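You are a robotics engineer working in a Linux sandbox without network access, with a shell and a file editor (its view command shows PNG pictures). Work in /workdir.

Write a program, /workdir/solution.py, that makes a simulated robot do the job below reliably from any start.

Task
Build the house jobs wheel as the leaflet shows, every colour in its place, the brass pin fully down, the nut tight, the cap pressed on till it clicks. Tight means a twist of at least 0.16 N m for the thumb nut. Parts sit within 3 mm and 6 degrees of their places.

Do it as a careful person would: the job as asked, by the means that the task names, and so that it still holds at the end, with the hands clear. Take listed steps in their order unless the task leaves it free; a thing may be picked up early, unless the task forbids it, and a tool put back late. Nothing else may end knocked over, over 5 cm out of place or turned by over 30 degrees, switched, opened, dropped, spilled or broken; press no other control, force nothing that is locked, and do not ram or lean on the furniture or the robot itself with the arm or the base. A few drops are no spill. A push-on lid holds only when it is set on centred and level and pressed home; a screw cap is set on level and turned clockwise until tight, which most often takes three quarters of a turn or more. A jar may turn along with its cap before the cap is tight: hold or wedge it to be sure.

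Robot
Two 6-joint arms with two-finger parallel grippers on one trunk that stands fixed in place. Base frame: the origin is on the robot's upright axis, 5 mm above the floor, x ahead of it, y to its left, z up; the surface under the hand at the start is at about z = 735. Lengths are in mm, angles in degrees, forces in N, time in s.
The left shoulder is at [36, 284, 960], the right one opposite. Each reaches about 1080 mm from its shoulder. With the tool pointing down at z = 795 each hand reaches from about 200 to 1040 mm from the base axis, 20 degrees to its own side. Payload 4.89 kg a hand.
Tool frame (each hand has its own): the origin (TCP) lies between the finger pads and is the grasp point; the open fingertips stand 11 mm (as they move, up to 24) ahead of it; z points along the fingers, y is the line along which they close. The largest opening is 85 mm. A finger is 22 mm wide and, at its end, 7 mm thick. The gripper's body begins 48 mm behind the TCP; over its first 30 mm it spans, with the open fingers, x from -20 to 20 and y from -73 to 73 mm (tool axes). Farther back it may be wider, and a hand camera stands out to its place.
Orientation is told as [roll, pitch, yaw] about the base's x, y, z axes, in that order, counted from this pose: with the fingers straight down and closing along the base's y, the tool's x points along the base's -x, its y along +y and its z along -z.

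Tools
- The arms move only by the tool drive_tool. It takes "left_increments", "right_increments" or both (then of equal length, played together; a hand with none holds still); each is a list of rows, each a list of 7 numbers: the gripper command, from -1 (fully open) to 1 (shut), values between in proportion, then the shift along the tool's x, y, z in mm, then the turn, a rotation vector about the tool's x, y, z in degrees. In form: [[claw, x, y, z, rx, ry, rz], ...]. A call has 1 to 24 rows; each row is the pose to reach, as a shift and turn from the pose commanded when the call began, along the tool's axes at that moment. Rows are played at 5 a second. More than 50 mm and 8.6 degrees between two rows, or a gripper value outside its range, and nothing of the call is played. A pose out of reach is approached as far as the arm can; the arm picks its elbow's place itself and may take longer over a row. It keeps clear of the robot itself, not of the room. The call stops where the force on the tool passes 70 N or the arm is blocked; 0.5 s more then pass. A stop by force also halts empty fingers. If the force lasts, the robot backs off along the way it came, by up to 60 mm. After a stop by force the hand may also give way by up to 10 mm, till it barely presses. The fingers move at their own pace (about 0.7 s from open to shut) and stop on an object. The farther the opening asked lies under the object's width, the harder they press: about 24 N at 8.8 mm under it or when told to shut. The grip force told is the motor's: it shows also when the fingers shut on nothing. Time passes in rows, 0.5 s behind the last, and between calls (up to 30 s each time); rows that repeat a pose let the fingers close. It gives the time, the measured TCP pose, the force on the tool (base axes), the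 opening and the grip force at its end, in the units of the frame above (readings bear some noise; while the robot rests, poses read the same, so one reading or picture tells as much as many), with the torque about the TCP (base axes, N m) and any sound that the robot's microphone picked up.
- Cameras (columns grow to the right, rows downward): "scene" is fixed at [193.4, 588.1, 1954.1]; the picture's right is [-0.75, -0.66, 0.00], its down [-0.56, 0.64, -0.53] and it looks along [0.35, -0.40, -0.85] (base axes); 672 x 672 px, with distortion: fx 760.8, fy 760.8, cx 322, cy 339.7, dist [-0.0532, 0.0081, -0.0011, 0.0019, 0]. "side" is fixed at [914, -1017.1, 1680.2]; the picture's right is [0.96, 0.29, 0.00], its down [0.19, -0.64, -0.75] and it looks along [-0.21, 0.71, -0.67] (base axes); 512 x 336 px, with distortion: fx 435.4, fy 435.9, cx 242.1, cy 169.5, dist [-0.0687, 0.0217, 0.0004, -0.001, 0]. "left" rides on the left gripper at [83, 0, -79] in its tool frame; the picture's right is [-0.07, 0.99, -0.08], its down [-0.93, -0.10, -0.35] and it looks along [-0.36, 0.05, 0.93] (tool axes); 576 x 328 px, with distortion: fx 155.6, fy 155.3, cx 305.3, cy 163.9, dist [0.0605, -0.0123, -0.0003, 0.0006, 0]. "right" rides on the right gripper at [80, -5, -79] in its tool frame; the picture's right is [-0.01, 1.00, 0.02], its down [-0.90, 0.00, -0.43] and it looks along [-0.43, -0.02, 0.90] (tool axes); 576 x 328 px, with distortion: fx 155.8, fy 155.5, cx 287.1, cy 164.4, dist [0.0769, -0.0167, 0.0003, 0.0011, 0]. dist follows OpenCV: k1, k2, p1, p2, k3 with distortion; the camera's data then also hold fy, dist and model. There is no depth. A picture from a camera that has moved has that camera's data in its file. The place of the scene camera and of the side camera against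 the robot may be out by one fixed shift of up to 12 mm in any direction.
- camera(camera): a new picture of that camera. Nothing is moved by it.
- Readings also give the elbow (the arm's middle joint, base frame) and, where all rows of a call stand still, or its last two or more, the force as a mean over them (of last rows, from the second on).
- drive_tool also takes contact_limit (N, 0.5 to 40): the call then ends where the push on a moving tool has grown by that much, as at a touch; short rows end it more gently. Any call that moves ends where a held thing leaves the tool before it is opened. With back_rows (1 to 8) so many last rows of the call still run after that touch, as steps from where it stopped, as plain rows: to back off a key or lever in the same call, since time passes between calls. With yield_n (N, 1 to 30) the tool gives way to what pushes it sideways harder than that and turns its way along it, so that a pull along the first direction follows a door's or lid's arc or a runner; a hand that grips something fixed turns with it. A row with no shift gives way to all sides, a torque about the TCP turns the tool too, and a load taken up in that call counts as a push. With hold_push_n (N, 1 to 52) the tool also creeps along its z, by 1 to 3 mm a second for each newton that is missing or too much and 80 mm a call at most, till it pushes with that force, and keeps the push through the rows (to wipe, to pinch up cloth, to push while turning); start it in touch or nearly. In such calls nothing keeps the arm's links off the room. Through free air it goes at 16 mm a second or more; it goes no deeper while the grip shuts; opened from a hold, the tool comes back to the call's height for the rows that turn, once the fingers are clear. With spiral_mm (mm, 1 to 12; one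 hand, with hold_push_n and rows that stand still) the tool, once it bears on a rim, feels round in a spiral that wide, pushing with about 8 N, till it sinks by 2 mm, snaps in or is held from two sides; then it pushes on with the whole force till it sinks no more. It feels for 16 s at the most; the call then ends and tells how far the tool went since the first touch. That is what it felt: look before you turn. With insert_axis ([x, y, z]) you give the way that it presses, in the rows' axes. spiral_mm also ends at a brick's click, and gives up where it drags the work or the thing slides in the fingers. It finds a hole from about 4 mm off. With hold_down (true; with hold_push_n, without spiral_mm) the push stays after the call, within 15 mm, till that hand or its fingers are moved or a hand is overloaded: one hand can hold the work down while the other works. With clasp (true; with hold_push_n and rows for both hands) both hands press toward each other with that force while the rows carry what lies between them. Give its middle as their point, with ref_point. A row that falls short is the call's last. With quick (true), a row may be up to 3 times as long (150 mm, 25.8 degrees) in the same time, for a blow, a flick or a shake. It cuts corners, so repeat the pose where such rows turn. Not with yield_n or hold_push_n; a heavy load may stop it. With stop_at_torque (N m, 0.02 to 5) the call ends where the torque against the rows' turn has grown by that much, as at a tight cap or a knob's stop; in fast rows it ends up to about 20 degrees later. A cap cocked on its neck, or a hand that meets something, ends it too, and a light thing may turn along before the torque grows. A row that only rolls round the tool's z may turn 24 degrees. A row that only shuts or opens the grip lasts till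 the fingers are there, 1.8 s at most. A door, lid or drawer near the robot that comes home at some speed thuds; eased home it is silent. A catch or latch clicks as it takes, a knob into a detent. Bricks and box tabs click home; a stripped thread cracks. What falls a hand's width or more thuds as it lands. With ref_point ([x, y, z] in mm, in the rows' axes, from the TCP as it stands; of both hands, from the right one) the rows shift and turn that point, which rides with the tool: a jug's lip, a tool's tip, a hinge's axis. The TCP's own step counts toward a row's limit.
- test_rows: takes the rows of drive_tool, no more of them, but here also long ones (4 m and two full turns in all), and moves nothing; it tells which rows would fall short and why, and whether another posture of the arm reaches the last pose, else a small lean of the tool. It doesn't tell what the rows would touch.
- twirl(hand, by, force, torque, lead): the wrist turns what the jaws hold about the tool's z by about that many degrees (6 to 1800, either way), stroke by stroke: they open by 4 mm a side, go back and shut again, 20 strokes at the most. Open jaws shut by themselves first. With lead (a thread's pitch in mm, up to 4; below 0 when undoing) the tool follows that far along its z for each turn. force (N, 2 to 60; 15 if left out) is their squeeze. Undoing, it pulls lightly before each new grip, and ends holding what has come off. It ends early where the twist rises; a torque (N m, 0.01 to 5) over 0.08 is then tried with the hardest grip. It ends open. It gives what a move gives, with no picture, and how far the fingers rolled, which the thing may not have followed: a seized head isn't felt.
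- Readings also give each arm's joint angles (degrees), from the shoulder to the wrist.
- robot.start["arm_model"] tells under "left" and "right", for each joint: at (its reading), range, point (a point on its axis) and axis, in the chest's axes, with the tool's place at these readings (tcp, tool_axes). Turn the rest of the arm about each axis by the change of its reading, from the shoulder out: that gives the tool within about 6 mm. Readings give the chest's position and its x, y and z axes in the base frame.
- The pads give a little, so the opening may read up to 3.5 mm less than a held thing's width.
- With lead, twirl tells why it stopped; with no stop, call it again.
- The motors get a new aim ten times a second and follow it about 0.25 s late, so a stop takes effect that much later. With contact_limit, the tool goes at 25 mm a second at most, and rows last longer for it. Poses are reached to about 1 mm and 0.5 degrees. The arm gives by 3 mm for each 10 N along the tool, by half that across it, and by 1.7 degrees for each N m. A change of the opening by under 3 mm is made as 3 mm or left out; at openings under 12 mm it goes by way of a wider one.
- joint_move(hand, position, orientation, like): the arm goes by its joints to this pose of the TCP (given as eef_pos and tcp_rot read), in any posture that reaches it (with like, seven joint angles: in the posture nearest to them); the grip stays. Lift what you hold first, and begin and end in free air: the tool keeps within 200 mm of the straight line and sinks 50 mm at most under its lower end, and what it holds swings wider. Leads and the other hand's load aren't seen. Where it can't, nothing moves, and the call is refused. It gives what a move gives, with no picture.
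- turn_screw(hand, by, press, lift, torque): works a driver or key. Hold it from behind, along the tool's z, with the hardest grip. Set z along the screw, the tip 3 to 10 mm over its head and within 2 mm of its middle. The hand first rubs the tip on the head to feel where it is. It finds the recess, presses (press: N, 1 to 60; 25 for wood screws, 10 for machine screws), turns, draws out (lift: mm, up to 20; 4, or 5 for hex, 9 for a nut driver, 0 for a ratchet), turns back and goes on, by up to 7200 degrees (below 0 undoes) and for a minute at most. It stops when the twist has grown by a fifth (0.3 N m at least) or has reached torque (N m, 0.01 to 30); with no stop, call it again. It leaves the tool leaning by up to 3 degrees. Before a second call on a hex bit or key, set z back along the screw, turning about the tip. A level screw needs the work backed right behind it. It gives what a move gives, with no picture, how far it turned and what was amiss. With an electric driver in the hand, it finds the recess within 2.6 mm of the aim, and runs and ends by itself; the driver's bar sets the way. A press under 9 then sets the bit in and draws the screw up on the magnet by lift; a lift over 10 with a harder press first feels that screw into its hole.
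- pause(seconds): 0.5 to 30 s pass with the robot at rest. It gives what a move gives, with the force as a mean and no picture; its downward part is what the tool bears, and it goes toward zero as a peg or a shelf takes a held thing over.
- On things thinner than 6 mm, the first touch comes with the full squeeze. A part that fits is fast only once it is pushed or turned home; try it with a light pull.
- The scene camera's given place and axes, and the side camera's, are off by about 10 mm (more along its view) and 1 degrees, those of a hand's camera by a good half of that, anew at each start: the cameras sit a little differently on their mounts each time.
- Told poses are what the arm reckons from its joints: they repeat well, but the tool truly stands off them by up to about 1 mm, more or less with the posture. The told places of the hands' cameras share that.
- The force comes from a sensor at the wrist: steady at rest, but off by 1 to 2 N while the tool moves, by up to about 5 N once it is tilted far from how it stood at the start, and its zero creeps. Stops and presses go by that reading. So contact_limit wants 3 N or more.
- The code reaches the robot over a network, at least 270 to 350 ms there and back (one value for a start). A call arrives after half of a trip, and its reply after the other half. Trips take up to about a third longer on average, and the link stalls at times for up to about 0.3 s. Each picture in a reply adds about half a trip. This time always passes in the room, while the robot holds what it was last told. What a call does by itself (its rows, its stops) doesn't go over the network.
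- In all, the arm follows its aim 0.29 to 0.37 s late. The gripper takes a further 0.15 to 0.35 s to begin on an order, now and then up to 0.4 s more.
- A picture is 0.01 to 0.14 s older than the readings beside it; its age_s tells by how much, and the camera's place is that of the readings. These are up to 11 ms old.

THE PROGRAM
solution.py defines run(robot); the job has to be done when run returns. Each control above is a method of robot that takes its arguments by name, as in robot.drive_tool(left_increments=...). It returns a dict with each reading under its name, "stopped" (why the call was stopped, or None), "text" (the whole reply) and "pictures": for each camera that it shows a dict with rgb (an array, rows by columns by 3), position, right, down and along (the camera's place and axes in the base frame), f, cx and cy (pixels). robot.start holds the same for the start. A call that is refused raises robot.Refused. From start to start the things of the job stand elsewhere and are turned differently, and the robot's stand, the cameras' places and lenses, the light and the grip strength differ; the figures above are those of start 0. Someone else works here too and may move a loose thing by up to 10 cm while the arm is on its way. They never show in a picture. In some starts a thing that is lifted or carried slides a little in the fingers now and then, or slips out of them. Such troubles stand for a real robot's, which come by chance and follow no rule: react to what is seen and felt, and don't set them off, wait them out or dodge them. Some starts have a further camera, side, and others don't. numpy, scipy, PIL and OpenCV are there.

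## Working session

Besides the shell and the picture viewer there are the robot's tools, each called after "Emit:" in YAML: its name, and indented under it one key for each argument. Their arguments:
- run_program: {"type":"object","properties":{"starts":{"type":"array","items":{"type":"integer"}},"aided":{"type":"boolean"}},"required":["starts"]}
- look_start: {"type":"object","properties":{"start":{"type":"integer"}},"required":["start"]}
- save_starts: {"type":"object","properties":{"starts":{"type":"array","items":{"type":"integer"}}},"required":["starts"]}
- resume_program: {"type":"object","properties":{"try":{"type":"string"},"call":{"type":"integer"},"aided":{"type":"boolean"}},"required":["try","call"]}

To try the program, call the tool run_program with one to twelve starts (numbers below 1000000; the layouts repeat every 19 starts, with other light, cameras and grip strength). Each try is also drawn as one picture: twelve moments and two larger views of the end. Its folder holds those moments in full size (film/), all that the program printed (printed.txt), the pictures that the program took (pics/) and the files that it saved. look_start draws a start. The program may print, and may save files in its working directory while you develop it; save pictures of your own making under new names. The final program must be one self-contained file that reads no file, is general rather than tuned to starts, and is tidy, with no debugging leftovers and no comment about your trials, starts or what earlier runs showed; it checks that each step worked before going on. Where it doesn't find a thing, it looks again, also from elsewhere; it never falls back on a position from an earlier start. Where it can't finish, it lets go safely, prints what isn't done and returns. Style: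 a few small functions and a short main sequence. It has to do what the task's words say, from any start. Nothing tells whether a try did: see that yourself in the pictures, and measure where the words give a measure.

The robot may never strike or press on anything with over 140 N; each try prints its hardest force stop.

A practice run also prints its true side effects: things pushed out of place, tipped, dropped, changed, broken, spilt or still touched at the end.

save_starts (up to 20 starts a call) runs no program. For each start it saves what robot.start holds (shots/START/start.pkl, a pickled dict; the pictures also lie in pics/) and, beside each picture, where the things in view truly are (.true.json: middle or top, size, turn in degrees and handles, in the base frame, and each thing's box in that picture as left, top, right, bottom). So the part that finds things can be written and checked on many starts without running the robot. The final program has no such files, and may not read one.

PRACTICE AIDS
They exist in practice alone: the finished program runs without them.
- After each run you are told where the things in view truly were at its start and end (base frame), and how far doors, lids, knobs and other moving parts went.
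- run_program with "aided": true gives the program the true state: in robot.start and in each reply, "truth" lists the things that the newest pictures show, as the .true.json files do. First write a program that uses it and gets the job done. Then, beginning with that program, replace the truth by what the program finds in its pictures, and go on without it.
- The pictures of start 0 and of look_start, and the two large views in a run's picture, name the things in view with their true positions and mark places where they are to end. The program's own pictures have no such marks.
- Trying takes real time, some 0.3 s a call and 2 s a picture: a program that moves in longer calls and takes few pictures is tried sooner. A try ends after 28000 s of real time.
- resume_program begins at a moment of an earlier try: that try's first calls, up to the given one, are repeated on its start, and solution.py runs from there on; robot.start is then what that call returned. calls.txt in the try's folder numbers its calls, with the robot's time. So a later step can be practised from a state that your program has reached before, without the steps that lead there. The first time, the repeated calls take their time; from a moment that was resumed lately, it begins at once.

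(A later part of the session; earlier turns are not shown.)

```bash
cd /workdir; cat solution.py | sed -n 1,560p
```

```text
"""Builds the house jobs wheel that the leaflet shows.

Lengths are in mm and angles in degrees. A pose is a 4 x 4 matrix; a thing's pose also holds its scale, so that
drawing sizes apply within it. A hand's z points from the TCP to the wrist, and its camera sits on its -x side.
"""
import re
from collections import namedtuple
from contextlib import suppress
from itertools import chain, permutations, product

import cv2
import numpy as np
from numpy.linalg import inv, norm
from scipy.ndimage import gaussian_filter1d
from scipy.optimize import least_squares
from scipy.spatial.transform import Rotation

UP, NOTHING = np.array([0, 0, 1.0]), np.empty((0, 3))
X, Y, Z, ROLL, PITCH, YAW, SCALE = range(7)
QUARTERS = np.arange(4) * 90
TRAVEL = 140  # height of the TCP over the table between two places
REACH = 795  # longest stretch from the shoulder to the wrist
SLACK = 12  # how much wider than a part the fingers open
GIVE = .45  # how far the arm's aim lies beyond the hand for each newton of push
TWIST = .25  # N m, with which the nut is tightened
WRIST = [0, 0, 242]  # where the wrist lies in the hand's frame
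HEELS = [[-105, 0, 62], [55, 0, 75]]  # the corners of the hand that come lowest when it leans
# Yaw, pitch, distance and sideways shift of the views that calibrate a camera.
STATIONS = ((0, -32, 230), (-90, 8, 230), (-60, -22, 210), (25, -10, 180, -110), (25, -10, 180, 110), (0, -10, 330),
            (70, -22, 210), (100, 8, 230))


class Trouble(Exception):
    """A step could not be done."""


# ---------------------------------------------------------------- geometry

def frame(at=(0, 0, 0), yaw=0, pitch=0):
    (cy, cp), (sy, sp) = np.cos(np.radians([yaw, pitch])), np.sin(np.radians([yaw, pitch]))
    return np.array([[cy * cp, -sy, cy * sp, at[0]], [sy * cp, cy, sy * sp, at[1]], [-sp, 0, cp, at[2]], [0, 0, 0, 1]])


def nudge(amounts, axes=range(6)):
    """The change of pose by these amounts along these axes; SCALE counts in percent."""
    change = np.zeros(7)
    change[list(axes)] = amounts
    pose = frame(change[:3])
    pose[:3, :3] = cv2.Rodrigues(np.radians(change[3:6]))[0] * (1 + change[SCALE] / 100)
    return pose


def scaling(scale):
    return np.diag([scale, scale, scale, 1])


def difference(start, end):
    """The shift and rotation vector that lead from one pose to another, in the first one's axes."""
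    change = inv(start) @ end
    return np.r_[change[:3, 3], Rotation.from_matrix(change[:3, :3]).as_rotvec(degrees=True)]


def raised(pose, height):
    return frame(height * UP) @ pose


def at_least(pose, height):
    return raised(pose, max(0, height - pose[Z, 3]))


def apply(pose, points):
    return np.asarray(points) @ pose[:3, :3].T + pose[:3, 3]


def heading(pose):
    return np.degrees(np.arctan2(pose[1, 0], pose[0, 0]))


def unit(vectors):
    return vectors / (norm(vectors, axis=-1, keepdims=True) + 1e-9)


def polar(radius, angle, z=0):
    return np.stack(np.broadcast_arrays(radius * np.cos(np.radians(angle)), radius * np.sin(np.radians(angle)), z), -1)


def circle(radius, z=0, corners=24):
    return polar(radius, np.arange(corners) * 360 / corners, z)


def oblong(near, far, half_width, z=0):
    return np.array([[near, -half_width, z], [far, -half_width, z], [far, half_width, z], [near, half_width, z]])


def grid(centre, half, step):
    ticks = [np.arange(-span, span + step / 2, step) for span in np.broadcast_to(half, 2)]
    return np.stack(np.meshgrid(*ticks, [0]), -1)[:, :, 0] + centre


def tip(opening):
    """How far the fingertips stand ahead of the TCP."""
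    return np.sqrt(57 ** 2 - (opening / 2 - 6) ** 2) - 32.9


def hand_boxes(opening):
    """The low and the high corners of boxes round one half of a hand: pad, finger, links, palm, camera and wrist."""
    half, end = opening / 2, -tip(opening)
    return np.stack([([-11, half, end], [11, half + 8, 40]), ([-14, half, end + 28], [14, half + 22, 60]),
                     ([-20, half, end + 42], [20, half + 32, 80]), ([-20, -9, 48], [20, half + 9, 80]),
                     ([-105, -9, 62], [55, 45, 125]), ([-55, -9, 125], [55, 55, 300])], 1)


def room(pose, opening, points):
    """How far a hand at this pose stays from the nearest of the points."""
    (low, high), local = hand_boxes(opening), apply(inv(pose), points)[:, None]
    local[..., Y] = abs(local[..., Y])
    beyond = np.maximum(low - local, local - high)
    return (norm(beyond.clip(0), axis=-1) + beyond.max(-1).clip(None, 0)).min(initial=np.inf)


# ---------------------------------------------------------------- the kit

# Colours are log ratios to the grey table. Hues: angle, tolerance and strength. Greys: least and most lightness.
# Tints are the channel weights that make a colour stand out: coal is black beside a darker hole, steel grey on wood.
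HUES = {'teal': (-176, 20, .7), 'blue': (-145, 20, .7), 'purple': (-78, 35, .4), 'red': (3, 22, 1),
        'orange': (36, 16, 1.1), 'yellow': (50, 22, 1.1), 'green': (120, 35, .45), 'wood': (45, 28, .36)}
GREYS = {'white': (.2, 9), 'grey': (-.1, .6), 'black': (-9, -.15), 'coal': (-9, -.15), 'steel': (-.3, .6)}
CHROMA = np.exp(2j * np.pi / 3 * np.arange(3))
TINTS = {colour: (CHROMA / np.exp(1j * np.radians(hue))).real / strength for colour, (hue, _, strength) in HUES.items()}
TINTS.update(white=(.75, .75, .75), grey=(-2.5, 1.5, 6), black=(-1, -1, -1), coal=(1.5, 1.5, 1.5), pale=(2, 1.4, -.6),
             yellow=(.5, .25, -1.1), orange=(.8, -.5, -.5), steel=(-2.6, -.6, 3.2))


def looks(colour, shades):
    chroma, light = shades @ CHROMA, shades.mean(-1)
    if colour in GREYS:
        return (abs(chroma) < .22) & (light > GREYS[colour][0]) & (light < GREYS[colour][1])
    hue, tolerance, strength = HUES[colour]
    return (abs(np.angle(chroma / np.exp(1j * np.radians(hue)), deg=True)) < tolerance) & (abs(chroma) > .4 * strength)


def loop(corners, wall=0, hole=False):
    """Segments round a top face, which lies to their left. An end holds x, y, z, normal, wall height and hole."""
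    sides = zip(corners, np.roll(corners, -1, 0))
    points = np.concatenate([np.linspace(a, b, int(norm(b - a) / 10) + 1, endpoint=False) for a, b in sides])
    normals = unit(np.cross(np.roll(points, -1, 0) - np.roll(points, 1, 0), UP)[:, :2])
    ends = np.c_[points, normals, np.tile([wall, hole], (len(points), 1))]
    return np.stack([ends, np.roll(ends, -1, 0)], 1)


def holes(radius, centres):
    return np.concatenate([loop(circle(radius, 0, 8)[::-1] + centre, hole=True) for centre in centres])


def shell(shape, margin):
    """Rings round a shape at its foot, at half its height and at its top."""
    rim = shape.outline[shape.outline[:, 0, 6] == 0, 0]
    return np.array([np.c_[rim[:, :2] + margin * rim[:, 3:5], share * rim[:, Z]] for share in (0, .5, 1)])


def turns(step, span=360):
    return [frame(yaw=yaw) for yaw in range(0, span, step)]


# A way in which a thing rests: its outline, the step and the variants to seek it with, the height of the fingertips
# and the holds to take it with, how far short of its seat it is let go, and the thing's own upright frame.
Shape = namedtuple('Shape', 'colour outline step variants low holds rest upright',
                   defaults=(2, [frame()], 1.5, turns(15), 0, frame()))
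# A part: its shapes, its width in the grip, its height, how far it slips on, the turns that it may end in, and the
# push that the fingertips then give it.
Part = namedtuple('Part', 'shapes width height depth turns force', defaults=(turns(15), 0))


def lying(colour, profile, held_at, rest, low=1.5):
    """The shape of a round part on its side, from its radii along its length. A rounded wall holds minus its radius."""
    side, radius = np.multiply(profile, [1, -1]) - [held_at, 0], np.max(profile, 0)[1]
    corners = np.c_[np.r_[side, side[::-1] * [1, -1]], np.full(2 * len(side), radius)]
    outline = loop(np.linspace(corners, np.roll(corners, -1, 0), 3, endpoint=False, axis=1).reshape(-1, 3))
    along, across = outline[..., X], outline[..., Y]
    flanks, radii = along[:, 0] != along[:, 1], (side[:, Y] * (along[..., None] == side[:, X])).min(-1)
    bulge = np.sqrt((radii ** 2 - across ** 2).clip(0)) * ~flanks[:, None]
    outline[..., Z], outline[..., 5] = radius + bulge, 2 * bulge
    outline[flanks, :, 3:6] = np.stack([0 * across, np.sign(across), -abs(across)], -1)[flanks]
    return Shape(colour, outline, 2, turns(12), low, turns(180), rest, frame([-held_at, 0, radius], 0, 90))


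ARC, MID = np.linspace(-41, 41, 19), np.array([102.2, 0, 0])
PLATE = np.r_[loop(np.r_[polar(125.2, ARC, 9), polar(79.2, -ARC, 9)] - MID, 9),
              holes(3.4, polar(MID[0], np.array([-27, 27]), 9) - MID)]
WHEEL = np.r_[loop(circle(73.2, 8.2, 48)), holes(5.6, polar(56, QUARTERS, 8.2)),
              holes(3.6, polar(36, QUARTERS + 45, 8.2))]
PLATE_HOLDS = [frame(polar(MID[0], arc) - MID, arc + yaw) for arc in range(-32, 33, 8) for yaw in (90, 270)]
PLATES, PEGS = ('teal', 'black', 'orange', 'purple'), ('blue', 'green', 'yellow', 'red')
PARTS = {
    **{f'{colour} plate': Part([Shape(colour, PLATE, 4, turns(6), holds=PLATE_HOLDS)], 46.4, 9, 7, [frame()])
       for colour in PLATES},
    'spacer': Part([Shape('grey', np.r_[loop(circle(15, 8.8)), holes(4.9, [8.8 * UP])]),
                    lying('steel', [(0, 15), (8.8, 15)], 4.4, 9, low=8)], 30, 9, 60.6),
    'wheel': Part([Shape('white', WHEEL, 3, turns(5, 90), 10)], 26, 22, 51.6, turns(90)),
    'pin': Part([Shape('yellow', loop(circle(6.4, 38.2, 16), 13), 1.5, low=26.5),
                 lying('yellow', [(0, 2.6), (25, 2.6), (25, 6.4), (38, 6.4)], 30, 10),
                 Shape('yellow', loop(circle(6.4, 13, 16), 13), 1.5, upright=frame(38 * UP, 0, 180))],
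                13.4, 38, 25, force=10),
    # On the black plate, it is mainly the washer's still darker hole that shows.
    'washer': Part([Shape('black', loop(circle(13.1, 4.6), 4), low=1),
                    Shape('coal', np.r_[loop(circle(13.1, 4.6, 9)), loop(circle(4.6, 4.6)[::-1])], 1.5, low=1)],
                   26, 5, 29.6),
    'nut': Part([Shape('yellow', np.r_[loop(circle(13.6, 13.8), 6), holes(4.5, [13.5 * UP])], low=4, rest=8.5)],
                27, 14, 25.1),
    'cap': Part([Shape('white', loop(circle(7.8, 12, 16)), 1.5, low=4, rest=3.5),
                 lying('white', [(0, 7.8), (12, 7.8), (15.7, 5)], 11, 3.5)], 15, 16.5, 9.6, force=50),
    **{f'{colour} peg': Part([Shape(colour, loop(circle(9.8, 33.8), 21), low=14, rest=4),
                              lying(colour, [(0, 4.5), (12, 4.5), (12, 9.8), (34, 9.8)], 23, 4),
                              Shape(colour, loop(circle(9.8, 22), 22), low=3, upright=frame(34 * UP, 0, 180))],
                             20, 33, 12, force=25) for colour in PEGS},
}
SEATS = {'spacer': frame(), 'wheel': frame(9 * UP), 'pin': frame(polar(36, -45, -8)), 'washer': frame(31 * UP),
         'nut': frame(36 * UP), 'cap': frame(51 * UP)}
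PEG_SEAT = frame([56, 0, 5])
# The board's frame lies on its top at the post, with x toward the banner. Its bare wood is a square round the post.
RIM = loop(oblong(-135, 165, 135))
WOOD = Shape('wood', loop(oblong(-135, 135, 135)), 8, turns(3, 90))
BOARD = Shape('pale', np.r_[RIM[(abs(RIM.mean(1)[:, :2] - [15, 0]) < [138, 123]).any(1)],
                            loop(oblong(132.6, 158.2, 119.5, 1)[::-1])], 5, turns(90))
# The leaflet's frame lies at the middle of its front edge, from which the page rises with its drawing of the board.
SLOPE = frame(pitch=-60)
PANEL = SLOPE @ frame([45.3, -130, 0]) @ scaling(.247)
PAGE = loop(apply(SLOPE, oblong(0, 330, 220)))
LEAFLET = Shape('white', np.r_[PAGE[PAGE[:, :, Z].max(1) < 85], loop(apply(PANEL, oblong(-135, 165, 135))[::-1])], 5,
                [nudge(change, [YAW, SCALE]) for change in product(range(-24, 25, 3), range(-16, 10, 2))])
DRAWING = Shape('black', RIM, 5, turns(90))


# ---------------------------------------------------------------- seeing

def camera_pose(picture):
    pose = frame(picture['position'])
    pose[:3, :3] = Rotation.from_matrix(np.transpose([picture[k] for k in ('right', 'down', 'along')])).as_matrix()
    return pose


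def silhouette(outline, poses, eye):
    """The outline's segments at these poses, shifted up or down their walls to where the eye sees them end."""
    to_eye = (inv(poses) @ [*eye, 1])[..., None, None, :3] - outline[..., :3]
    facing, wall = (to_eye[..., :2] * outline[..., 3:5]).sum(-1), outline[..., 5]
    steep = (.5 + 2 * facing / (norm(to_eye[..., :2], axis=-1) + 1e-9)).clip(0, 1)
    rounded = -np.tan(np.arctan2(facing, abs(to_eye[..., Z])) / 2)
    points = outline[..., :3] - (wall * np.where(wall < 0, rounded, steep))[..., None] * UP
    return points @ np.swapaxes(poses[..., None, :3, :3], -1, -2) + poses[..., None, None, :3, 3]


class View:
    """A picture from a hand's camera."""

    def __init__(self, picture, hand, mount, opening, table, leaflet):
        self.lens, self.hand, self.mount, self.leaflet = picture, hand, mount, leaflet
        self.rgb = picture['rgb'].astype(np.float32)
        self.clear = np.pad(np.ones(np.subtract(self.rgb.shape[:2], 8), np.uint8), 4)
        for low, high, side in ((*box, side) for box in zip(*hand_boxes(opening)[:, :3]) for side in (1, -1)):
            self.hide(apply(hand, np.array(list(product(*zip(low - 1, high + 1)))) * [1, side, 1]))
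        spots = grid([680, 0, table], (330, 660), 15).reshape(-1, 3)
        colours = self.pixels(self.project(spots[None]))[0][self.sees(spots)].clip(0) + 8
        plain = colours[abs(np.log(colours) @ CHROMA) < .22]
        self.grey = np.median(plain if len(plain) > 9 else self.rgb.reshape(-1, 3) + 8, 0)

    @property
    def eye(self):
        return (self.hand @ self.mount)[:3, 3]

    def project(self, points):
        lens, (k1, k2, p1, p2) = self.lens, self.lens['dist'][:4]
        local = apply(inv(self.hand @ self.mount), points)
        flat = local[..., :2] / local[..., 2:].clip(1)
        r2 = (flat ** 2).sum(-1, keepdims=True).clip(0, (.6 * self.rgb.shape[1] / lens['f']) ** 2)
        gain = 1 + k1 * r2 + k2 * r2 ** 2 + 2 * (flat @ [[p2], [p1]]).clip(-.1, .1)
        return (flat * gain + r2 * [p2, p1]) * [lens['f'], lens['fy']] + [lens['cx'], lens['cy']]

    def pixels(self, where):
        return cv2.remap(self.rgb, where.astype(np.float32), None, cv2.INTER_CUBIC, borderValue=(np.nan,) * 3)

    def shades(self, where, sought=None):
        """Log ratios to the table's grey. Where the camera is dazzled, a sought colour has the benefit of the doubt."""
        pixels = self.pixels(where).clip(0)
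        shades, full = np.log((pixels + 8) / self.grey), pixels > 248
        if sought in HUES:
            return shades + (full & ~full[..., 2:]) * np.float32([.2, .08, 0])
        return shades + .2 * full.all(-1, keepdims=True) if sought == 'white' else shades

    def hide(self, corners):
        cv2.fillConvexPoly(self.clear, cv2.convexHull(np.int32(self.project(corners).round())), 0)

    def sees(self, points):
< truncated lines 293-298 >
...rough = eye + (ends - eye) * eye[Z] / (eye[Z] - ends[..., Z:])
            seen &= (ends[..., Z] > 0) | (through[..., X] < -3) | (abs(through[..., Y]) > 223)
        return seen

    def across(self, segments):
        """The segments' middles and outward normals in the picture."""
        ends = self.project(segments)
        return ends.mean(-2), unit((ends[..., 1, :] - ends[..., 0, :])[..., ::-1] * [-1, 1])

    def contrast(self, shape, poses):
        """How well the shape stands out at each pose, from 0 to 1."""
        middles, normals = self.across(silhouette(shape.outline, poses, self.eye))
        normals *= (.6 + .8 * shape.step * self.lens['f'] / norm(poses[:, :3, 3] - self.eye, axis=1))[:, None, None]
        inside, outside = (self.shades(middles + side * normals, shape.colour) for side in (-1, 1))
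        steps = np.nan_to_num(np.tanh(2 * (inside - outside) @ TINTS[shape.colour]))
        return (steps.clip(0) * looks(shape.colour, inside)).mean(1)

    def edges(self, shape, pose, reach):
        """Seeks the edges within reach pixels: the segments found, their spots and normals, and the count in sight."""
        segments = silhouette(shape.outline, pose, self.eye)
        (middles, normals), seen = self.across(segments), self.sees(segments.mean(1))
        steps = np.arange(-reach - 1.5, reach + 1.6, .5)
        tints = np.where(shape.outline[:, :1, 6:], TINTS['white'], TINTS[shape.colour])
        lines = (self.pixels(middles[:, None] + steps[:, None] * normals[:, None]) / self.grey * tints).sum(-1)
        falls = np.nan_to_num(-gaussian_filter1d(lines, 1.2, order=1, mode='nearest'))
        steepest = falls[:, 3:-3].argmax(1) + 3
        before, peak, after = (falls[np.arange(len(falls)), steepest + i] for i in (-1, 0, 1))
        seen &= np.isfinite(lines[:, len(steps) // 2])
        found = seen & (peak > np.maximum(before, after)) & (np.minimum(before, after) > .02)
        offsets = steps[steepest] + .25 * (before - after) / np.minimum(before - 2 * peak + after, -1e-6)
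        return shape.outline[found], (middles + offsets[:, None] * normals)[found], normals[found], seen.sum()


def candidates(views, shape, places, scale, allowed):
    """Rough scores and poses on a grid of places, from how the shape's top face shows in the views laid together."""
    tops = places + UP * scale * shape.outline[0, 0, Z]
    alike, strength, count = np.zeros((3, *places.shape[:2]), np.float32)
    for view in views:
        near = np.ix_(abs(tops[:, 0, Y] - view.eye[Y]) < 420, abs(tops[0, :, X] - view.eye[X]) < 420)
        if tops[near].size:
            shades, seen = np.nan_to_num(view.shades(view.project(tops[near]), shape.colour)), view.sees(tops[near])
            alike[near] = np.maximum(alike[near], seen & looks(shape.colour, shades))
            strength[near] += seen * np.tanh(shades @ TINTS[shape.colour])
            count[near] += seen
    for variant in shape.variants:
        variant = variant @ scaling(scale)
        rim, normals = shape.outline[:, 0, :2] / shape.step, shape.outline[:, 0, 3:5]
        cells = np.int32(np.round([rim - normals, rim + normals] @ variant[:2, :2].T))
        inner, outer = kernels = np.zeros((2, *[2 * abs(cells).max() + 1] * 2))
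        for kernel, ring in zip(kernels, cells):
            np.add.at(kernel, tuple(ring.T[::-1] + len(kernel) // 2), 1 / len(ring))
        cover = cv2.filter2D(alike, -1, inner, borderType=cv2.BORDER_CONSTANT) * allowed
        scores = cover * cv2.filter2D(strength / count.clip(1), -1, inner - outer, borderType=cv2.BORDER_CONSTANT)
        likely = (cover > .4) & (scores > .05)
        yield scores[likely], variant + np.pad(places[likely][..., None], ((0, 0), (0, 1), (3, 0)))


def search(views, shape, places, scale=1, allowed=True):
    """Where on a grid of places the views show the shape best: a score and a pose."""
    scores, poses = map(np.concatenate, zip(*candidates(views, shape, places, scale, allowed)))
    if not len(poses):
        return 0, frame(places.mean((0, 1)))
    for keep, stride in ((10000, len(shape.outline) // 12), (1000, 1)):
        poses = poses[np.argsort(-scores)[:keep]]
        sums, counts = np.zeros(len(poses)), np.full(len(poses), .3)
        for view in views:
            tops = poses[:, :3, 3] + UP * scale * shape.outline[0, 0, Z]
            seen = (view.sees(tops) | (len(views) == 1)) & (norm(tops - view.eye, axis=1) < 520)
            if seen.any():
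                sums[seen] += view.contrast(shape._replace(outline=shape.outline[::stride]), poses[seen])
                counts[seen] += 1
        scores = sums / counts
    return scores.max(), poses[scores.argmax()]


def fit(views, shape, place, unknowns, reaches, damping=.3):
    """Lays the shape at place(x) on the views' edges: the pose, and the share of edges that agree in the worst view."""
    def misses(x):
        pose = place(x)
        return [((view.project(silhouette(outline, pose, view.eye).mean(1)) - spots) * normals).sum(1)
                for view, (outline, spots, normals, _) in zip(views, edges)]

    x = np.zeros(unknowns)
    for reach in reaches:
        edges = [view.edges(shape, place(x), reach) for view in views]
        x = x + least_squares(lambda step: np.concatenate([*misses(x + step), damping * step]), 0 * x,
                              loss='cauchy', f_scale=reach / 4, max_nfev=15).x
    return place(x), min(np.sum(abs(miss) < 1.2) / max(edge[3], 8) for miss, edge in zip(misses(x), edges))


def refine(views, shape, pose, axes=(), doubt=1):
    """Fits the shape's place on its level, its yaw if it has one, and any further axes."""
    axes = [X, Y, *axes] + [YAW] * (len(shape.variants) > 1)
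    reaches = *np.arange(doubt + .5, 1, -1) * shape.step, 3, 2
    return fit(views, shape, lambda x: pose @ nudge(x, axes), len(axes), reaches)


def best(fits):
    return max(fits, key=lambda fitted: fitted[1])


def align(view, shape, pose):
    """Refines a pose whose yaw may be well off."""
    yaws = (0, -6, 6, -12, 12, -18, 18) if len(shape.variants) > 1 else (0,)
    pose, _ = best(refine([view], shape, pose @ frame(yaw=yaw)) for yaw in yaws)
    return refine([view], shape, pose, doubt=0)


def in_hand(view, shape, held):
    """A held part's pose in the hand's frame. It may have slid down, and a large one may have turned or sagged."""
    level, large = frame(view.hand[:3, 3], heading(view.hand)), shape.step > 2
    axes, yaws = ([Z, X, Y, YAW, PITCH], (0, -6, 6, -12, 12)) if large else ([Z], (0,))

    def settle(pose, reaches):
        return fit([view], shape, lambda x: level @ nudge(x, axes) @ inv(level) @ pose, len(axes), reaches)

    guesses = [level @ frame(-slip * UP, yaw) @ inv(level) @ view.hand @ held for slip in (0, 3, 6) for yaw in yaws]
    pose, _ = best(settle(guess, (6, 3, 2) if large else (3, 2)) for guess in guesses)
    pose, share = settle(pose, (3, 2))
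    return inv(view.hand) @ pose if share > .7 else held


def locate(views, shape, pose, table):
    """Fits a loose part, which may lie on the table, on something else, or aslant."""
    slanted, most = refine(views, shape, pose, [Z, PITCH] + [ROLL] * round(shape.upright[Z, Z]), shape.step - 1)
    flat, share = refine(views, shape, frame(pose[:3, 3], heading(pose)) @ scaling(norm(pose[:3, X])), [Z])
    if flat[Z, 3] < table + 3.5:
        flat, share = refine(views, shape, raised(flat, table - flat[Z, 3]))
    aslant = most > max(.7, share + .15) and slanted[Z, 3] > table + 1 and slanted[Z, Z] > .75
    return (slanted, most) if aslant else (flat, share)


def calibrate(views, board, mount):
    """Fits the board and the camera's mount to the views together: the pose, the share of edges and the mount."""
    def place(x):
        for view in views:
            view.mount = mount @ nudge(x[5:])
        return board @ nudge(x[:5], [X, Y, Z, YAW, SCALE])

    for shape, reaches in ((BOARD._replace(colour='wood'), (25, 15, 8)), (BOARD, (4, 2))):
        board, share = fit(views, shape, place, 11, reaches, .02)
        mount = views[0].mount
    return board, share, mount


def colour_order(view, drawing, colours, radius, size):
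    """The order of four colours round the drawing's post, anticlockwise from the banner, or None if it is unclear."""
    def chroma(spots):
        return np.median(view.shades(view.project(apply(drawing, spots))), 1) @ CHROMA

    seen = chroma(polar(radius, QUARTERS)[:, None] + circle(size)) - chroma(polar(170, np.r_[70:110, 250:290])[None])
    misfit = {colour: abs(np.angle(seen / np.exp(1j * np.radians(HUES[colour][0])))) if colour in HUES
              else 3 * abs(seen) for colour in colours}
    worst, order = min((norm([misfit[c][i] for i, c in enumerate(order)]), order) for order in permutations(colours))
    return order if worst < 1.2 else None


def labelled(views, plate):
    """Whether the white letters show on a plate's upper face."""
    spots = apply(plate, grid(9 * UP, (14, 22), 1.5))
    return any(np.ptp(np.nanpercentile(view.shades(view.project(spots)).min(-1), [30, 95])) > .35 for view in views)


def clutter(views, shape, pose, table):
    """Points of the things that stand on the table round a part."""
    points = np.array([grid([*pose[:2, 3], table + height], 120, 3).reshape(-1, 3) for height in (2, 12, 22)])
    filled, empty = np.zeros((2, *points.shape[:2]), bool)
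    for view in views:
        where, other = view.project(points), np.ones(view.rgb.shape[:2], np.uint8)
        for ring in shell(shape, 5):
            cv2.fillPoly(other, [np.int32(view.project(apply(pose, ring)) + .5)], 0)
        shades, seen = view.shades(where), view.sees(points) & view.sees(points + 12 * view.hand[:3, X])
        thing = (abs(shades @ CHROMA) > .2) | (abs(shades.mean(-1) + .12) > .3)
        filled |= seen & thing & (cv2.remap(other, np.float32(where), None, cv2.INTER_NEAREST) > 0)
        empty |= seen & ~thing
    return points[np.logical_and.accumulate(filled & ~empty)]


# ---------------------------------------------------------------- moving

class Hand:
    """An arm with its gripper and its camera. It keeps its own estimate of the board, which shares the arm's errors."""

    def __init__(self, robot, side):
        self.robot, self.side, self.sign = robot, side, 1 if side == 'left' else -1
        self.base = np.add(robot.start['chest position'], robot.start['arm_model'][side]['point'][0])
        self.clicked, self.load = False, NOTHING
        self.read(robot.start)
        self.aim, self.opening, self.table, self.board, self.leaflet, self.views = self.pose, 85, 737, None, None, []
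        lens = robot.start['pictures'][side]
        self.mount = self.told_mount = inv(self.pose) @ camera_pose(lens)
        self.zoom, self.rear = max(1, lens['f'] / 175), np.arctan(lens['cy'] / lens['fy']) - np.arcsin(self.mount[X, Z])

    def read(self, reply):
        self.reply, self.width = reply, reply[f'{self.side}_gripper_width']
        self.pose = frame(reply[f'{self.side}_eef_pos'])
        self.pose[:3, :3] = Rotation.from_euler('xyz', reply[f'{self.side}_tcp_rot'], degrees=True).as_matrix()
        for sound in re.findall(r'\b(snap|click|pop)', reply['text'].partition('heard')[2]):
            self.clicked = sound != 'pop'

    @property
    def scale(self):
        return norm(self.board[:3, X])

    def posture(self, pose):
        """How far the arm stretches at this pose, the roll of its last joint, and the height of the forearm's end."""
        wrist, offset = apply(pose, WRIST) - self.base, -127 * self.sign
        bearing = np.arctan2(wrist[Y], wrist[X]) - np.arcsin(offset / max(128, norm(wrist[:2])))
        sideways = np.array([-np.sin(bearing), np.cos(bearing), 0])
        ahead = unit(np.cross(sideways, pose[:3, Z]))
        roll = np.degrees(np.arctan2(-ahead @ pose[:3, Y], ahead @ pose[:3, X]))
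        forearm = wrist - 100 * ahead - offset * sideways
        return norm(forearm), roll, self.base[Z] + forearm[Z] - self.table

    def cost(self, pose, opening, things, floor):
        """How awkward a pose is among the points of things, over a floor; infinite if it can't be taken."""
        (stretch, roll, forearm), lifted = self.posture(pose), self.posture(raised(pose, TRAVEL - 20))[0]
        cramped = norm((apply(pose, WRIST) - self.base)[:2]) < 290 or apply(pose, HEELS)[:, Z].min() < floor + 6
        if cramped or max(stretch, lifted) > REACH or abs(roll) > 168 or forearm < 145 or pose[Z, Z] < .15:
            return np.inf
        page_gap = room(pose, opening, apply(self.leaflet @ SLOPE, grid([165, 0, 0], (165, 220), 22).reshape(-1, 3)))
        gap = min(room(pose, opening, things), page_gap - 12)
        return max(0, 10 - gap) ** 2 + abs(roll) / 30 + 40 * norm(pose[:2, Z]) if page_gap > 6 else np.inf

    def safe(self, pose):
        """The pose, drawn back toward the shoulder till it is in reach and free to turn before the leaflet."""
        sweep = 110 if self.opening else 150
        while self.posture(pose)[0] > REACH or (self.leaflet is not None and apply(
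                inv(self.leaflet @ SLOPE) @ pose, [0 * UP, 200 * UP])[:, Z].min() < sweep):
            pose = frame(10 * unit((self.base - pose[:3, 3]) * [1, 1, 0])) @ pose
        return pose

    def between(self, start, end, share):
        """A pose on the way between two others that turns the wrist the way round that its joint allows."""
        pose = (1 - share) * start + share * end
        pose[:3, :3] = Rotation.align_vectors([pose[:3, Z]], [UP])[0].as_matrix()
        roll = (1 - share) * self.posture(start)[1] + share * self.posture(end)[1]
        return pose @ frame(yaw=roll - self.posture(pose)[1])

    def drive(self, poses, **options):
        """Plays the poses as rows, and tells whether they ran to their end."""
        for first in range(0, len(poses), 24):
            rows = [[1 - self.opening / 42.5, *difference(self.aim, pose) * [-1, 1, -1, -1, 1, -1]]
                    for pose in poses[first:first + 24]]
            self.read(self.robot.drive_tool(**{f'{self.side}_increments': np.array(rows).tolist()}, **options))
            self.aim = poses[first + len(rows) - 1]
            if self.reply['stopped'] or 'out of reach' in self.reply['text']:
                self.aim = self.pose
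                return False
        return True

    def follow(self, corners):
        """Moves briskly through the corners."""
        poses = []
        for start, end in zip([self.aim, *corners], corners):
            way = [self.between(start, end, share) for share in np.linspace(0, 1, 9)]
            steps = norm(np.reshape([difference(*pair) for pair in zip(way, way[1:])], (8, 2, 3)), axis=2)
            if steps.max() > .02:
                rows = int(8 * (steps / [44, 7.6]).max()) + 1
                poses += [self.between(start, end, (row + 1) / rows) for row in range(rows)] + [end]
        self.drive(poses or [self.aim])
        if self.reply['stopped']:
            raise Trouble(self.reply['stopped'])
```

```bash
cd /workdir/dev; cat > t96.py <<'E'
import glob,cv2,numpy as np
def row(d,lo,hi):
    F=[f for f in sorted(glob.glob('/workdir/runs/'+d+'/pics/*.png')) if lo<=int(f.split('/')[-1][:3])<=hi][-5:]
    r=[]
    for f in F:
        im=cv2.imread(f); cv2.putText(im,d[-4:]+' '+f.split('/')[-1][:5],(3,30),0,1,(0,255,255),2); r.append(cv2.resize(im,(384,219),interpolation=cv2.INTER_AREA))
    while len(r)<5: r.append(np.zeros_like(r[0]))
    return np.hstack(r)
cv2.imwrite('/workdir/v/a.png',np.vstack([row('043_start5017',96,118),row('043_start5021',176,195),row('039_start4014',350,376)]))
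E
python t96.py; ls ../runs/043_start5017/pics | grep png | sed -n 45,60p | tr '\n' ' '; echo; sed -n 560,1086p ../solution.py | cut -c1-130 | tail -330
```

```text
112_left.png 114_left.png 117_left.png 119_left.png 121_left.png 123_left.png 126_left.png 129_right.png 131_right.png 134_right.png 136_right.png 138_right.png 140_right.png 143_right.png 145_right.png 147_right.png 
            rough = [matches(hand, hand.views, part, [690, 270 * hand.sign, 0], (440, 490), levels, barred)
                     for hand in bench.hands]
            score, pose, _ = max(chain(*rough), key=lambda match: match[0])
            for _ in range(2 if score > .23 else 0):
                views, spot = look_over(bench, pose[:3, 3], part.width * bench.hand.scale + SLACK), pose[:3, 3]
                found = identify(bench.hand, views, part, spot, levels, barred)
                if not found:
                    barred.append((spot, part.width + 10))
                    break
                shape, pose = found
                if norm(pose[:2, 3] - spot[:2]) < 30:
                    tried.append(pose[:3, 3])
                    return shape, pose, views
    raise Trouble(f'the {name} was not found')


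def see_board(hand, yaw):
    """Looks at the board with the hand at this yaw, past its load, and notes where the board now is."""
    for height in TRAVEL + hand.droop(frame()) + np.array([-10, 30, 80]):
        back = np.clip(175 * hand.scale - (height + 85) * np.tan(hand.rear), 80, 155)
        hand.go(hand.safe(frame(hand.board[:3, 3], yaw) @ frame([80 - back, 0, height])))
        view = hand.look()
        if len(hand.load):
            view.hide(apply(view.hand, hand.load))
        board, share = refine([view], BOARD, hand.board)
        if share > .8:
            hand.board = board
            return view
        score, wood = search([view], WOOD, grid(hand.board[:3, 3], 320, WOOD.step), hand.scale)
        if score > .1:
            wood = max((wood @ turn for turn in turns(90)), key=lambda pose: pose[:3, X] @ hand.board[:3, X])
            hand.board, _ = best(refine([view], BOARD, wood @ frame([x, 0, 0]), doubt=2) for x in (0, -32))
    raise Trouble('the board was lost from sight')


def sits(bench, name, seat, contrast=0):
    """Whether a part is seen on its seat with at least this contrast and, if it is a large one, all the way down."""
    hand, shape = bench.hand, PARTS[name].shapes[0]
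    hand.follow([raised(hand.aim, 55)])
    views = [hand.look(), see_board(hand, heading(hand.aim))]
    pose, share = align(views[1], shape, hand.board @ seat)
    if shape.step > 2:
        pose, share = refine(views, shape, pose, [Z, ROLL] if 'plate' in name else [Z], 0)
    error, rim = inv(hand.board @ seat) @ pose, shell(shape, 0)[0]
    seen = share > .45 and views[1].contrast(shape, pose[None])[0] >= contrast
    return seen and norm(error[:2, 3]) < 3 and abs(apply(error, rim)[:, Z]).max() < 3.5


# ---------------------------------------------------------------- handling

def grasp(part, shape, hold, pitch, scale):
    """The hand's pose, in a part's frame, that takes it with the lowest fingertip corner at the shape's height."""
    off_centre = np.clip(pitch / 2, -7, 7)
    height = shape.low * scale + (11 - abs(off_centre)) * abs(np.sin(np.radians(pitch)))
    return hold @ scaling(1 / scale) @ frame(height * UP, 0, pitch) @ frame([-off_centre, 0, tip(part.width * scale)])


def plan(bench, hand, part, shape, pose, things, seats):
    """The grasp to take a part with, and the one of the seats to put it on, that leave the hand the most room."""
    opening, ground = part.width * hand.scale + SLACK, min(pose[Z, 3], hand.table + 45)
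    things = np.r_[things, bench.assembly(pose[Z, 3] + shape.low)]
    built = bench.assembly((hand.board @ seats[0])[Z, 3] + part.shapes[0].low + 1)
    pitches = (0, *range(-35, 36, 10)) if shape is part.shapes[0] else range(-60, 61, 5)
    grasps = [(grasp(part, shape, hold, pitch, hand.scale), norm(hold[:2, 3]) / 4)
              for hold in shape.holds for pitch in pitches]
    options = [(hand.cost(pose @ grip, opening, things, ground) + extra, grip) for grip, extra in grasps]
    least, choice, floor = np.inf, None, hand.table + 23 * (beside(frame(), seats[0][:3, 3]) < 0)
    for cost, grip in sorted(options, key=lambda option: option[0]):
        for seat in seats if cost < least else []:
            total = cost + hand.cost(hand.board @ seat @ inv(shape.upright) @ grip, opening, built, floor)
            if total < least:
                least, choice = total, (grip, seat)
    return choice


def pick(hand, shape, pose, views, grip, bumps):
    """Looks at the part once more from close by and takes it: its pose in the hand's frame."""
    hand.go(raised(pose @ grip, 58 - shape.low))
    close = hand.look()
    in_sight = close.sees(apply(pose, shape.outline[:, 0, :3])).mean() > .3
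    pose, share = locate([*views, close] if in_sight else views, shape, pose, hand.table)
    if share < .5:
        raise Trouble('the part has moved')
    hand.follow([raised(pose @ grip, 46 - shape.low)])
    hand.slide(pose @ grip, 4)
    if hand.pose[Z, 3] > (pose @ grip)[Z, 3] + 2.5:
        bumps.extend(apply(hand.pose, [[0, side * (hand.width / 2 + 4), 5 - tip(hand.width)] for side in (1, -1)]))
        raise Trouble('the fingers met something')
    hand.grip(0)
    held = inv(hand.pose) @ pose
    held[Y, 3] = inv(grip)[Y, 3]
    hand.load = apply(held, shell(shape, 3).reshape(-1, 3))
    return held


def holds(hand, part):
    return abs(hand.width + 1 - part.width * hand.scale) < 3


def check_grip(hand, part):
    if not holds(hand, part):
        raise Trouble('the part is not in the hand')


def pass_over(bench, part, shape, held, seat):
    """Passes a plate that lay face down to the other hand, which takes it from its face: that hand's grasp."""
    giver, taker = sorted(bench.hands, key=lambda hand: hand is not bench.hand)
    flipped = held @ nudge([part.height, 180], [Z, ROLL])
    fingers = np.r_[oblong(-11, 11, giver.width / 2 + 4, -tip(giver.width)), HEELS]
    meeting = [max(470, giver.board[X, 3] - 220), 0, giver.table + 190]
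    offers = [frame(meeting, -60 * giver.sign, -75) @ turn for turn in turns(180)]
    for offer in sorted(offers, key=lambda pose: -(pose @ flipped)[Z, Z].round(1)):
        choice = plan(bench, taker, part, shape, offer @ flipped, apply(offer, fingers), [seat])
        if choice:
            giver.go(offer)
            taker.opening = 85
            taker.go(offer @ flipped @ choice[0] @ frame(60 * UP))
            taker.slide(offer @ flipped @ choice[0], 4, 8)
            taker.grip(0)
            taker.load = apply(inv(taker.pose) @ offer, giver.load)
            bench.hand, idle = (taker, giver) if holds(taker, part) else (giver, taker)
            idle.grip(85)
            idle.follow([idle.aim @ frame(60 * UP)])
            idle.park()
            bench.hand.follow([frame(bench.hand.aim[:3, 3])])
            if idle is giver:
                return choice[0]
    raise Trouble('the plate could not be turned over')


def sink(hand, height, pace, force, short=2.5):
    """Lowers the held part to a height, feeling for the way in where it catches, and tells whether it got there."""
    hand.lower(height, pace)
    if hand.pose[Z, 3] > height + short:
        hand.push(force, 10)
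    if hand.pose[Z, 3] > height + short:
        hand.push(max(10, force), 2, spiral_mm=3)
    return hand.pose[Z, 3] < height + short + 1


def wheel_play(bench, view):
    """How the wheel stands shifted and turned on the board."""
    board = bench.hand.board
    for name, seat in bench.built.items():
        if seat[Z, 3] + PARTS[name].height > 20 and name != 'wheel':
            view.hide(apply(board @ seat, shell(PARTS[name].shapes[0], 3).reshape(-1, 3)))
    wheel, share = align(view, PARTS['wheel'].shapes[0], board @ SEATS['wheel'])
    return inv(board) @ wheel @ inv(SEATS['wheel']) if share > .6 else frame()


def put(bench, name, shape, held, seat):
    """Carries the part to the board and slips it on to its seat."""
    hand, part = bench.hand, PARTS[name]
    seat, above = raised(seat, shape.rest) @ inv(shape.upright), (part.depth - shape.rest) * hand.scale
    force, short = float(np.clip(part.force, 8, 18)), 8 if above > 15 and not part.force else 2.5
    for _ in range(2):
        check_grip(hand, part)
        view = see_board(hand, heading(hand.board @ seat @ inv(held)))
        play = wheel_play(bench, view) if name == 'pin' or 'peg' in name else frame()
        hand.go(raised(hand.board @ play @ seat @ inv(held), above + 13))
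        view = hand.look()
        check_grip(hand, part)
        if name != 'cap':  # the white cap doesn't show against the wheel
            held = in_hand(view, shape, held)
        goal = hand.board @ play @ seat @ inv(held)
        hand.follow([raised(goal, above + 7)])
        if sink(hand, goal[Z, 3] + max(above - 8, 1), 2, force):
            if abs(heading(play)) > 1:
                hand.slide(frame(apply(hand.board @ frame(yaw=-heading(play)), (play @ seat)[:3, 3])
                                 - (hand.board @ play @ seat)[:3, 3]) @ hand.aim, 1.5, 8)
            if hand.pose[Z, 3] < goal[Z, 3] + .5 or sink(hand, goal[Z, 3] - 1, 3.5 if above > 15 else 2, force, short):
                return hand.grip(hand.width + SLACK)
    raise Trouble(f'the {name} would not go on')


def press(bench, name, seat):
    """Presses a part home with the shut fingertips, and tells whether it is down and, if it is the cap, has clicked."""
    hand, part = bench.use_over(seat), PARTS[name]
    top = apply(hand.board @ seat, part.height * UP)
    things = bench.assembly(top[Z] - 3)
    pose = min((frame(top + (tip(0) - 1.2) * UP, heading(hand.aim) + yaw) for yaw in range(0, 360, 30)),
               key=lambda option: hand.cost(option, 0, things, hand.table))
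    hand.go(raised(pose, 60))
    hand.grip(0)
    hand.follow([raised(pose, max(shape.rest for shape in part.shapes) + 8)])
    hand.lower(pose[Z, 3] - 5, 2)
    if hand.reply['stopped']:
        hand.push(part.force, 12)
    if hand.pose[Z, 3] > pose[Z, 3] + 1:
        hand.push(52, 12)
    proud = hand.pose[Z, 3] - pose[Z, 3]
    hand.follow([raised(pose, 30)])
    return abs(proud) < 2.5 and (name != 'cap' or any(each.clicked for each in bench.hands))


def screw(hand, pace):
    """Turns the held nut down its thread by pace degrees a row, and tells whether it ran freely."""
    stroke = [hand.aim @ frame(-1.25 * hand.scale * turn / 360 * UP, -turn) for turn in np.arange(1, 15) * pace]
    return hand.drive(stroke, stop_at_torque=TWIST)


def tighten(bench, name, seat):
    """Runs the nut down the post till it resists, and tells whether it then withstands a slow stroke too."""
    hand, part, snug = bench.use_over(seat), PARTS[name], False
    width, yaw = part.width * hand.scale, 161 - hand.posture(frame(hand.board[:3, 3]))[1]
    hand.opening = width + SLACK
    see_board(hand, yaw - 30)
    pose = frame(apply(hand.board @ seat, (part.shapes[0].rest + 3.5) * UP) + tip(width) * UP, yaw)
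    hand.go(raised(pose, 25))
    hand.slide(pose, 4)
    for _ in range(16):
        hand.grip(0)
        if not holds(hand, part):
            break
        resists = not all(screw(hand, 2.3 if snug else 11.5) for _ in range(2))
        hand.grip(width + SLACK)
        if snug and resists:
            return True
        snug = resists
        hand.follow([frame(hand.aim[:3, 3], yaw)])
    hand.grip(width + SLACK)
    return False


def square_wheel(bench):
    """Pinches a peg at its very place, which turns the wheel to the middle of the play that the pin leaves it."""
    hand, peg, lead = bench.use_over(frame()), PARTS['red peg'], 0
    opening, things = peg.width * hand.scale + SLACK, bench.assembly(hand.table + 35)
    for pinches in range(4):
        hand.opening = opening
        play = heading(wheel_play(bench, see_board(hand, 0)))
        if abs(play) < .8 + .2 * pinches:
            break
        lead -= play * (pinches > 0)
        poses = [hand.board @ frame(yaw=quarter + lead) @ PEG_SEAT @ grasp(peg, peg.shapes[0], hold, 0, hand.scale)
                 for quarter in QUARTERS for hold in turns(180)]
        pose = min(poses, key=lambda option: hand.cost(option, opening, things, hand.table))
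        hand.go(raised(pose, 35))
        hand.slide(pose, 4)
        hand.grip(0)
        hand.grip(opening)


def set_down(bench, pose):
    """If the fingers are still shut, puts what they hold on the table and opens them."""
    hand = bench.hand
    if hand.opening == 0:
        try:
            hand.grip(0)
            if hand.width > 4:
                hand.go(raised(pose, 20))
                hand.lower(pose[Z, 3], 3)
        finally:
            hand.grip(hand.width + SLACK)
            bench.left.views, bench.right.views = [], []


def carry(bench, name, seat, found, bumps):
    """Takes a part to its seat. If no grasp serves for that, lays it down handier and tells that it isn't there yet."""
    hand, part, (shape, pose, views) = bench.hand, PARTS[name], found
    things = clutter(views, shape, pose, hand.table)
    things = np.vstack([things[beside(hand.board, things) > 3], *bumps])
    choice = direct = plan(bench, hand, part, shape, pose, things, [seat @ turn for turn in part.turns])
    spare = frame([*bench.homes.setdefault(name, pose[:2, 3]), hand.table], heading(pose)) @ scaling(hand.scale)
    if not direct and len(part.shapes) > 1:
        beds = [inv(hand.board) @ frame([*bench.homes[f'{colour} plate'], hand.table], yaw) @ scaling(hand.scale)
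                for colour in PLATES for yaw in range(120, 241, 30)]
        choice = plan(bench, hand, part, shape, pose, things, [bed @ part.shapes[1].upright for bed in beds])
    if not choice:
        raise Trouble(f'the {name} lies out of reach')
    grip, seat = choice
    try:
        held = pick(hand, shape, pose, views, grip, bumps)
        for view in bench.left.views + bench.right.views:
            view.hide(apply(pose, shell(shape, 0).reshape(-1, 3)))
        if 'plate' in name and not labelled(views, pose):
            grip = pass_over(bench, part, shape, held, seat)
            held = inv(grip)
        if direct:
            put(bench, name, shape, held, seat)
    finally:
        set_down(bench, (spare if direct else hand.board @ seat @ inv(shape.upright)) @ grip)
    return bool(direct)


def fit_part(bench, name, seat):
    """Finds a part, puts it on its seat in the board's frame and makes sure that it sits there."""
    part, bumps, tried = PARTS[name], [], []
    finish = tighten if name == 'nut' else press if part.force else sits
    for _ in range(10):
        found = find_part(bench, name, tried)
        with suppress(Trouble):
            if carry(bench, name, seat, found, bumps) and finish(bench, name, seat):
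                return
        with suppress(Trouble):  # a part that slipped out may have fallen on to its seat
            if sits(bench, name, raised(seat, part.shapes[0].rest), .35) and finish(bench, name, seat):
                return
        bench.hand.views = []
    raise Trouble(f'the {name} could not be fitted')


def steps(plates, pegs):
    """The parts in the leaflet's order, each with its seat in the board's frame."""
    return {**{f'{colour} plate': turn @ frame(MID) for colour, turn in zip(plates, turns(90))}, **SEATS,
            **{f'{colour} peg': turn @ PEG_SEAT for colour, turn in zip(pegs, turns(90))}}


def prepare(bench):
    """Looks the bench over with both hands: the orders of the plates and of the pegs on the leaflet."""
    hand = bench.use(bench.right)
    orders = read_leaflet(hand, find_board(hand))
    survey(hand)
    bench.left.leaflet = hand.leaflet
    find_board(bench.use(bench.left))
    return orders


def run(robot):
    bench = Bench(robot)
    try:
        for name, seat in steps(*prepare(bench)).items():
            fit_part(bench, name, seat)
            bench.built[name] = seat
        square_wheel(bench)
    except (Trouble, robot.Refused) as trouble:
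        missing = ', '.join(name for name in PARTS if name not in bench.built) or 'squaring the wheel'
        print(f'Not done: {missing} ({trouble}).')
    with suppress(Trouble, robot.Refused):
        bench.hand.grip(bench.hand.opening or bench.hand.width + SLACK)
        bench.hand.park()
```

View /workdir/v/a.png

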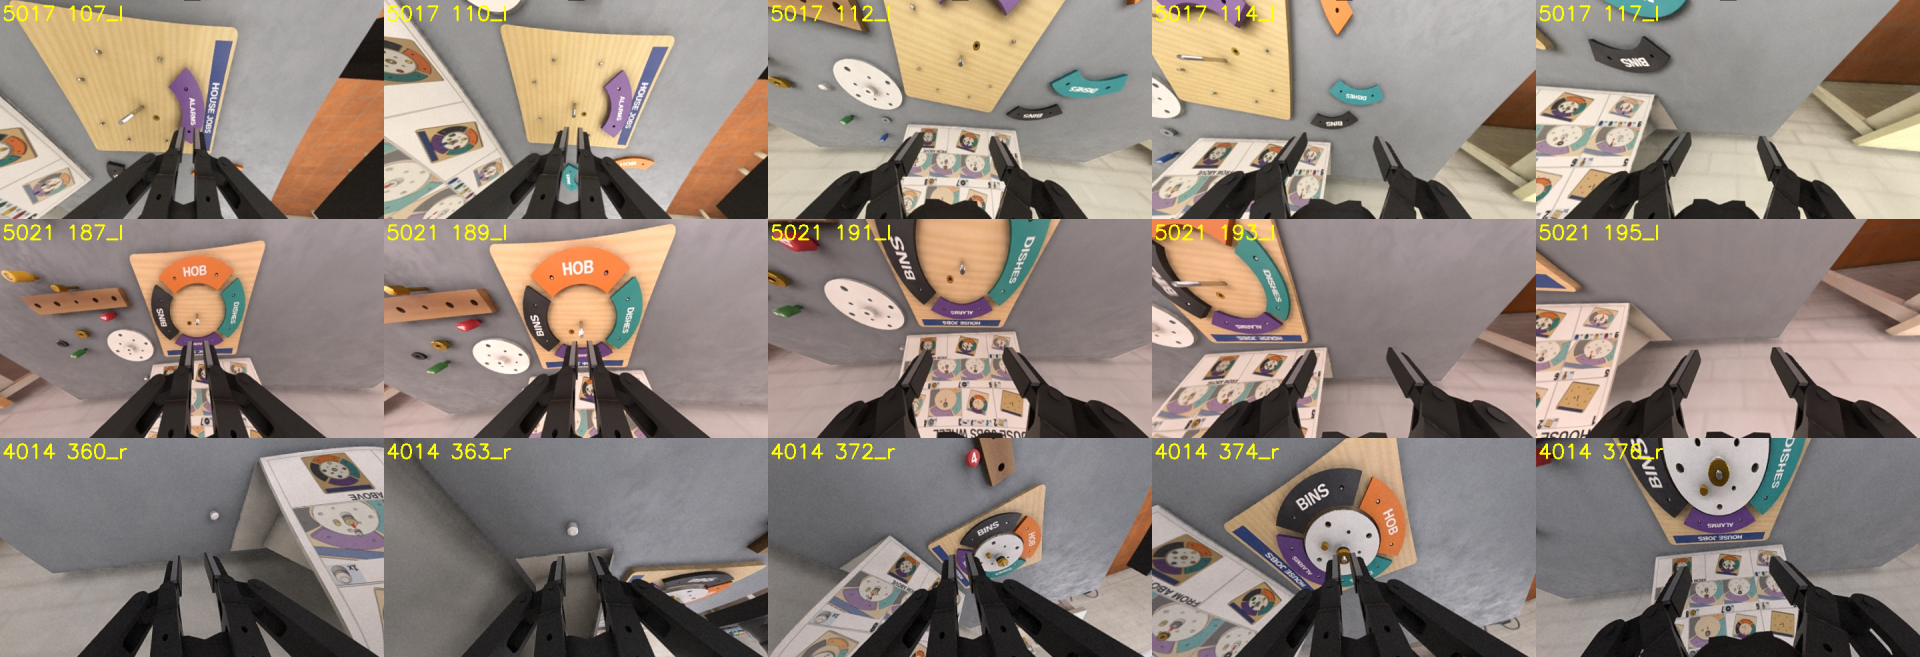

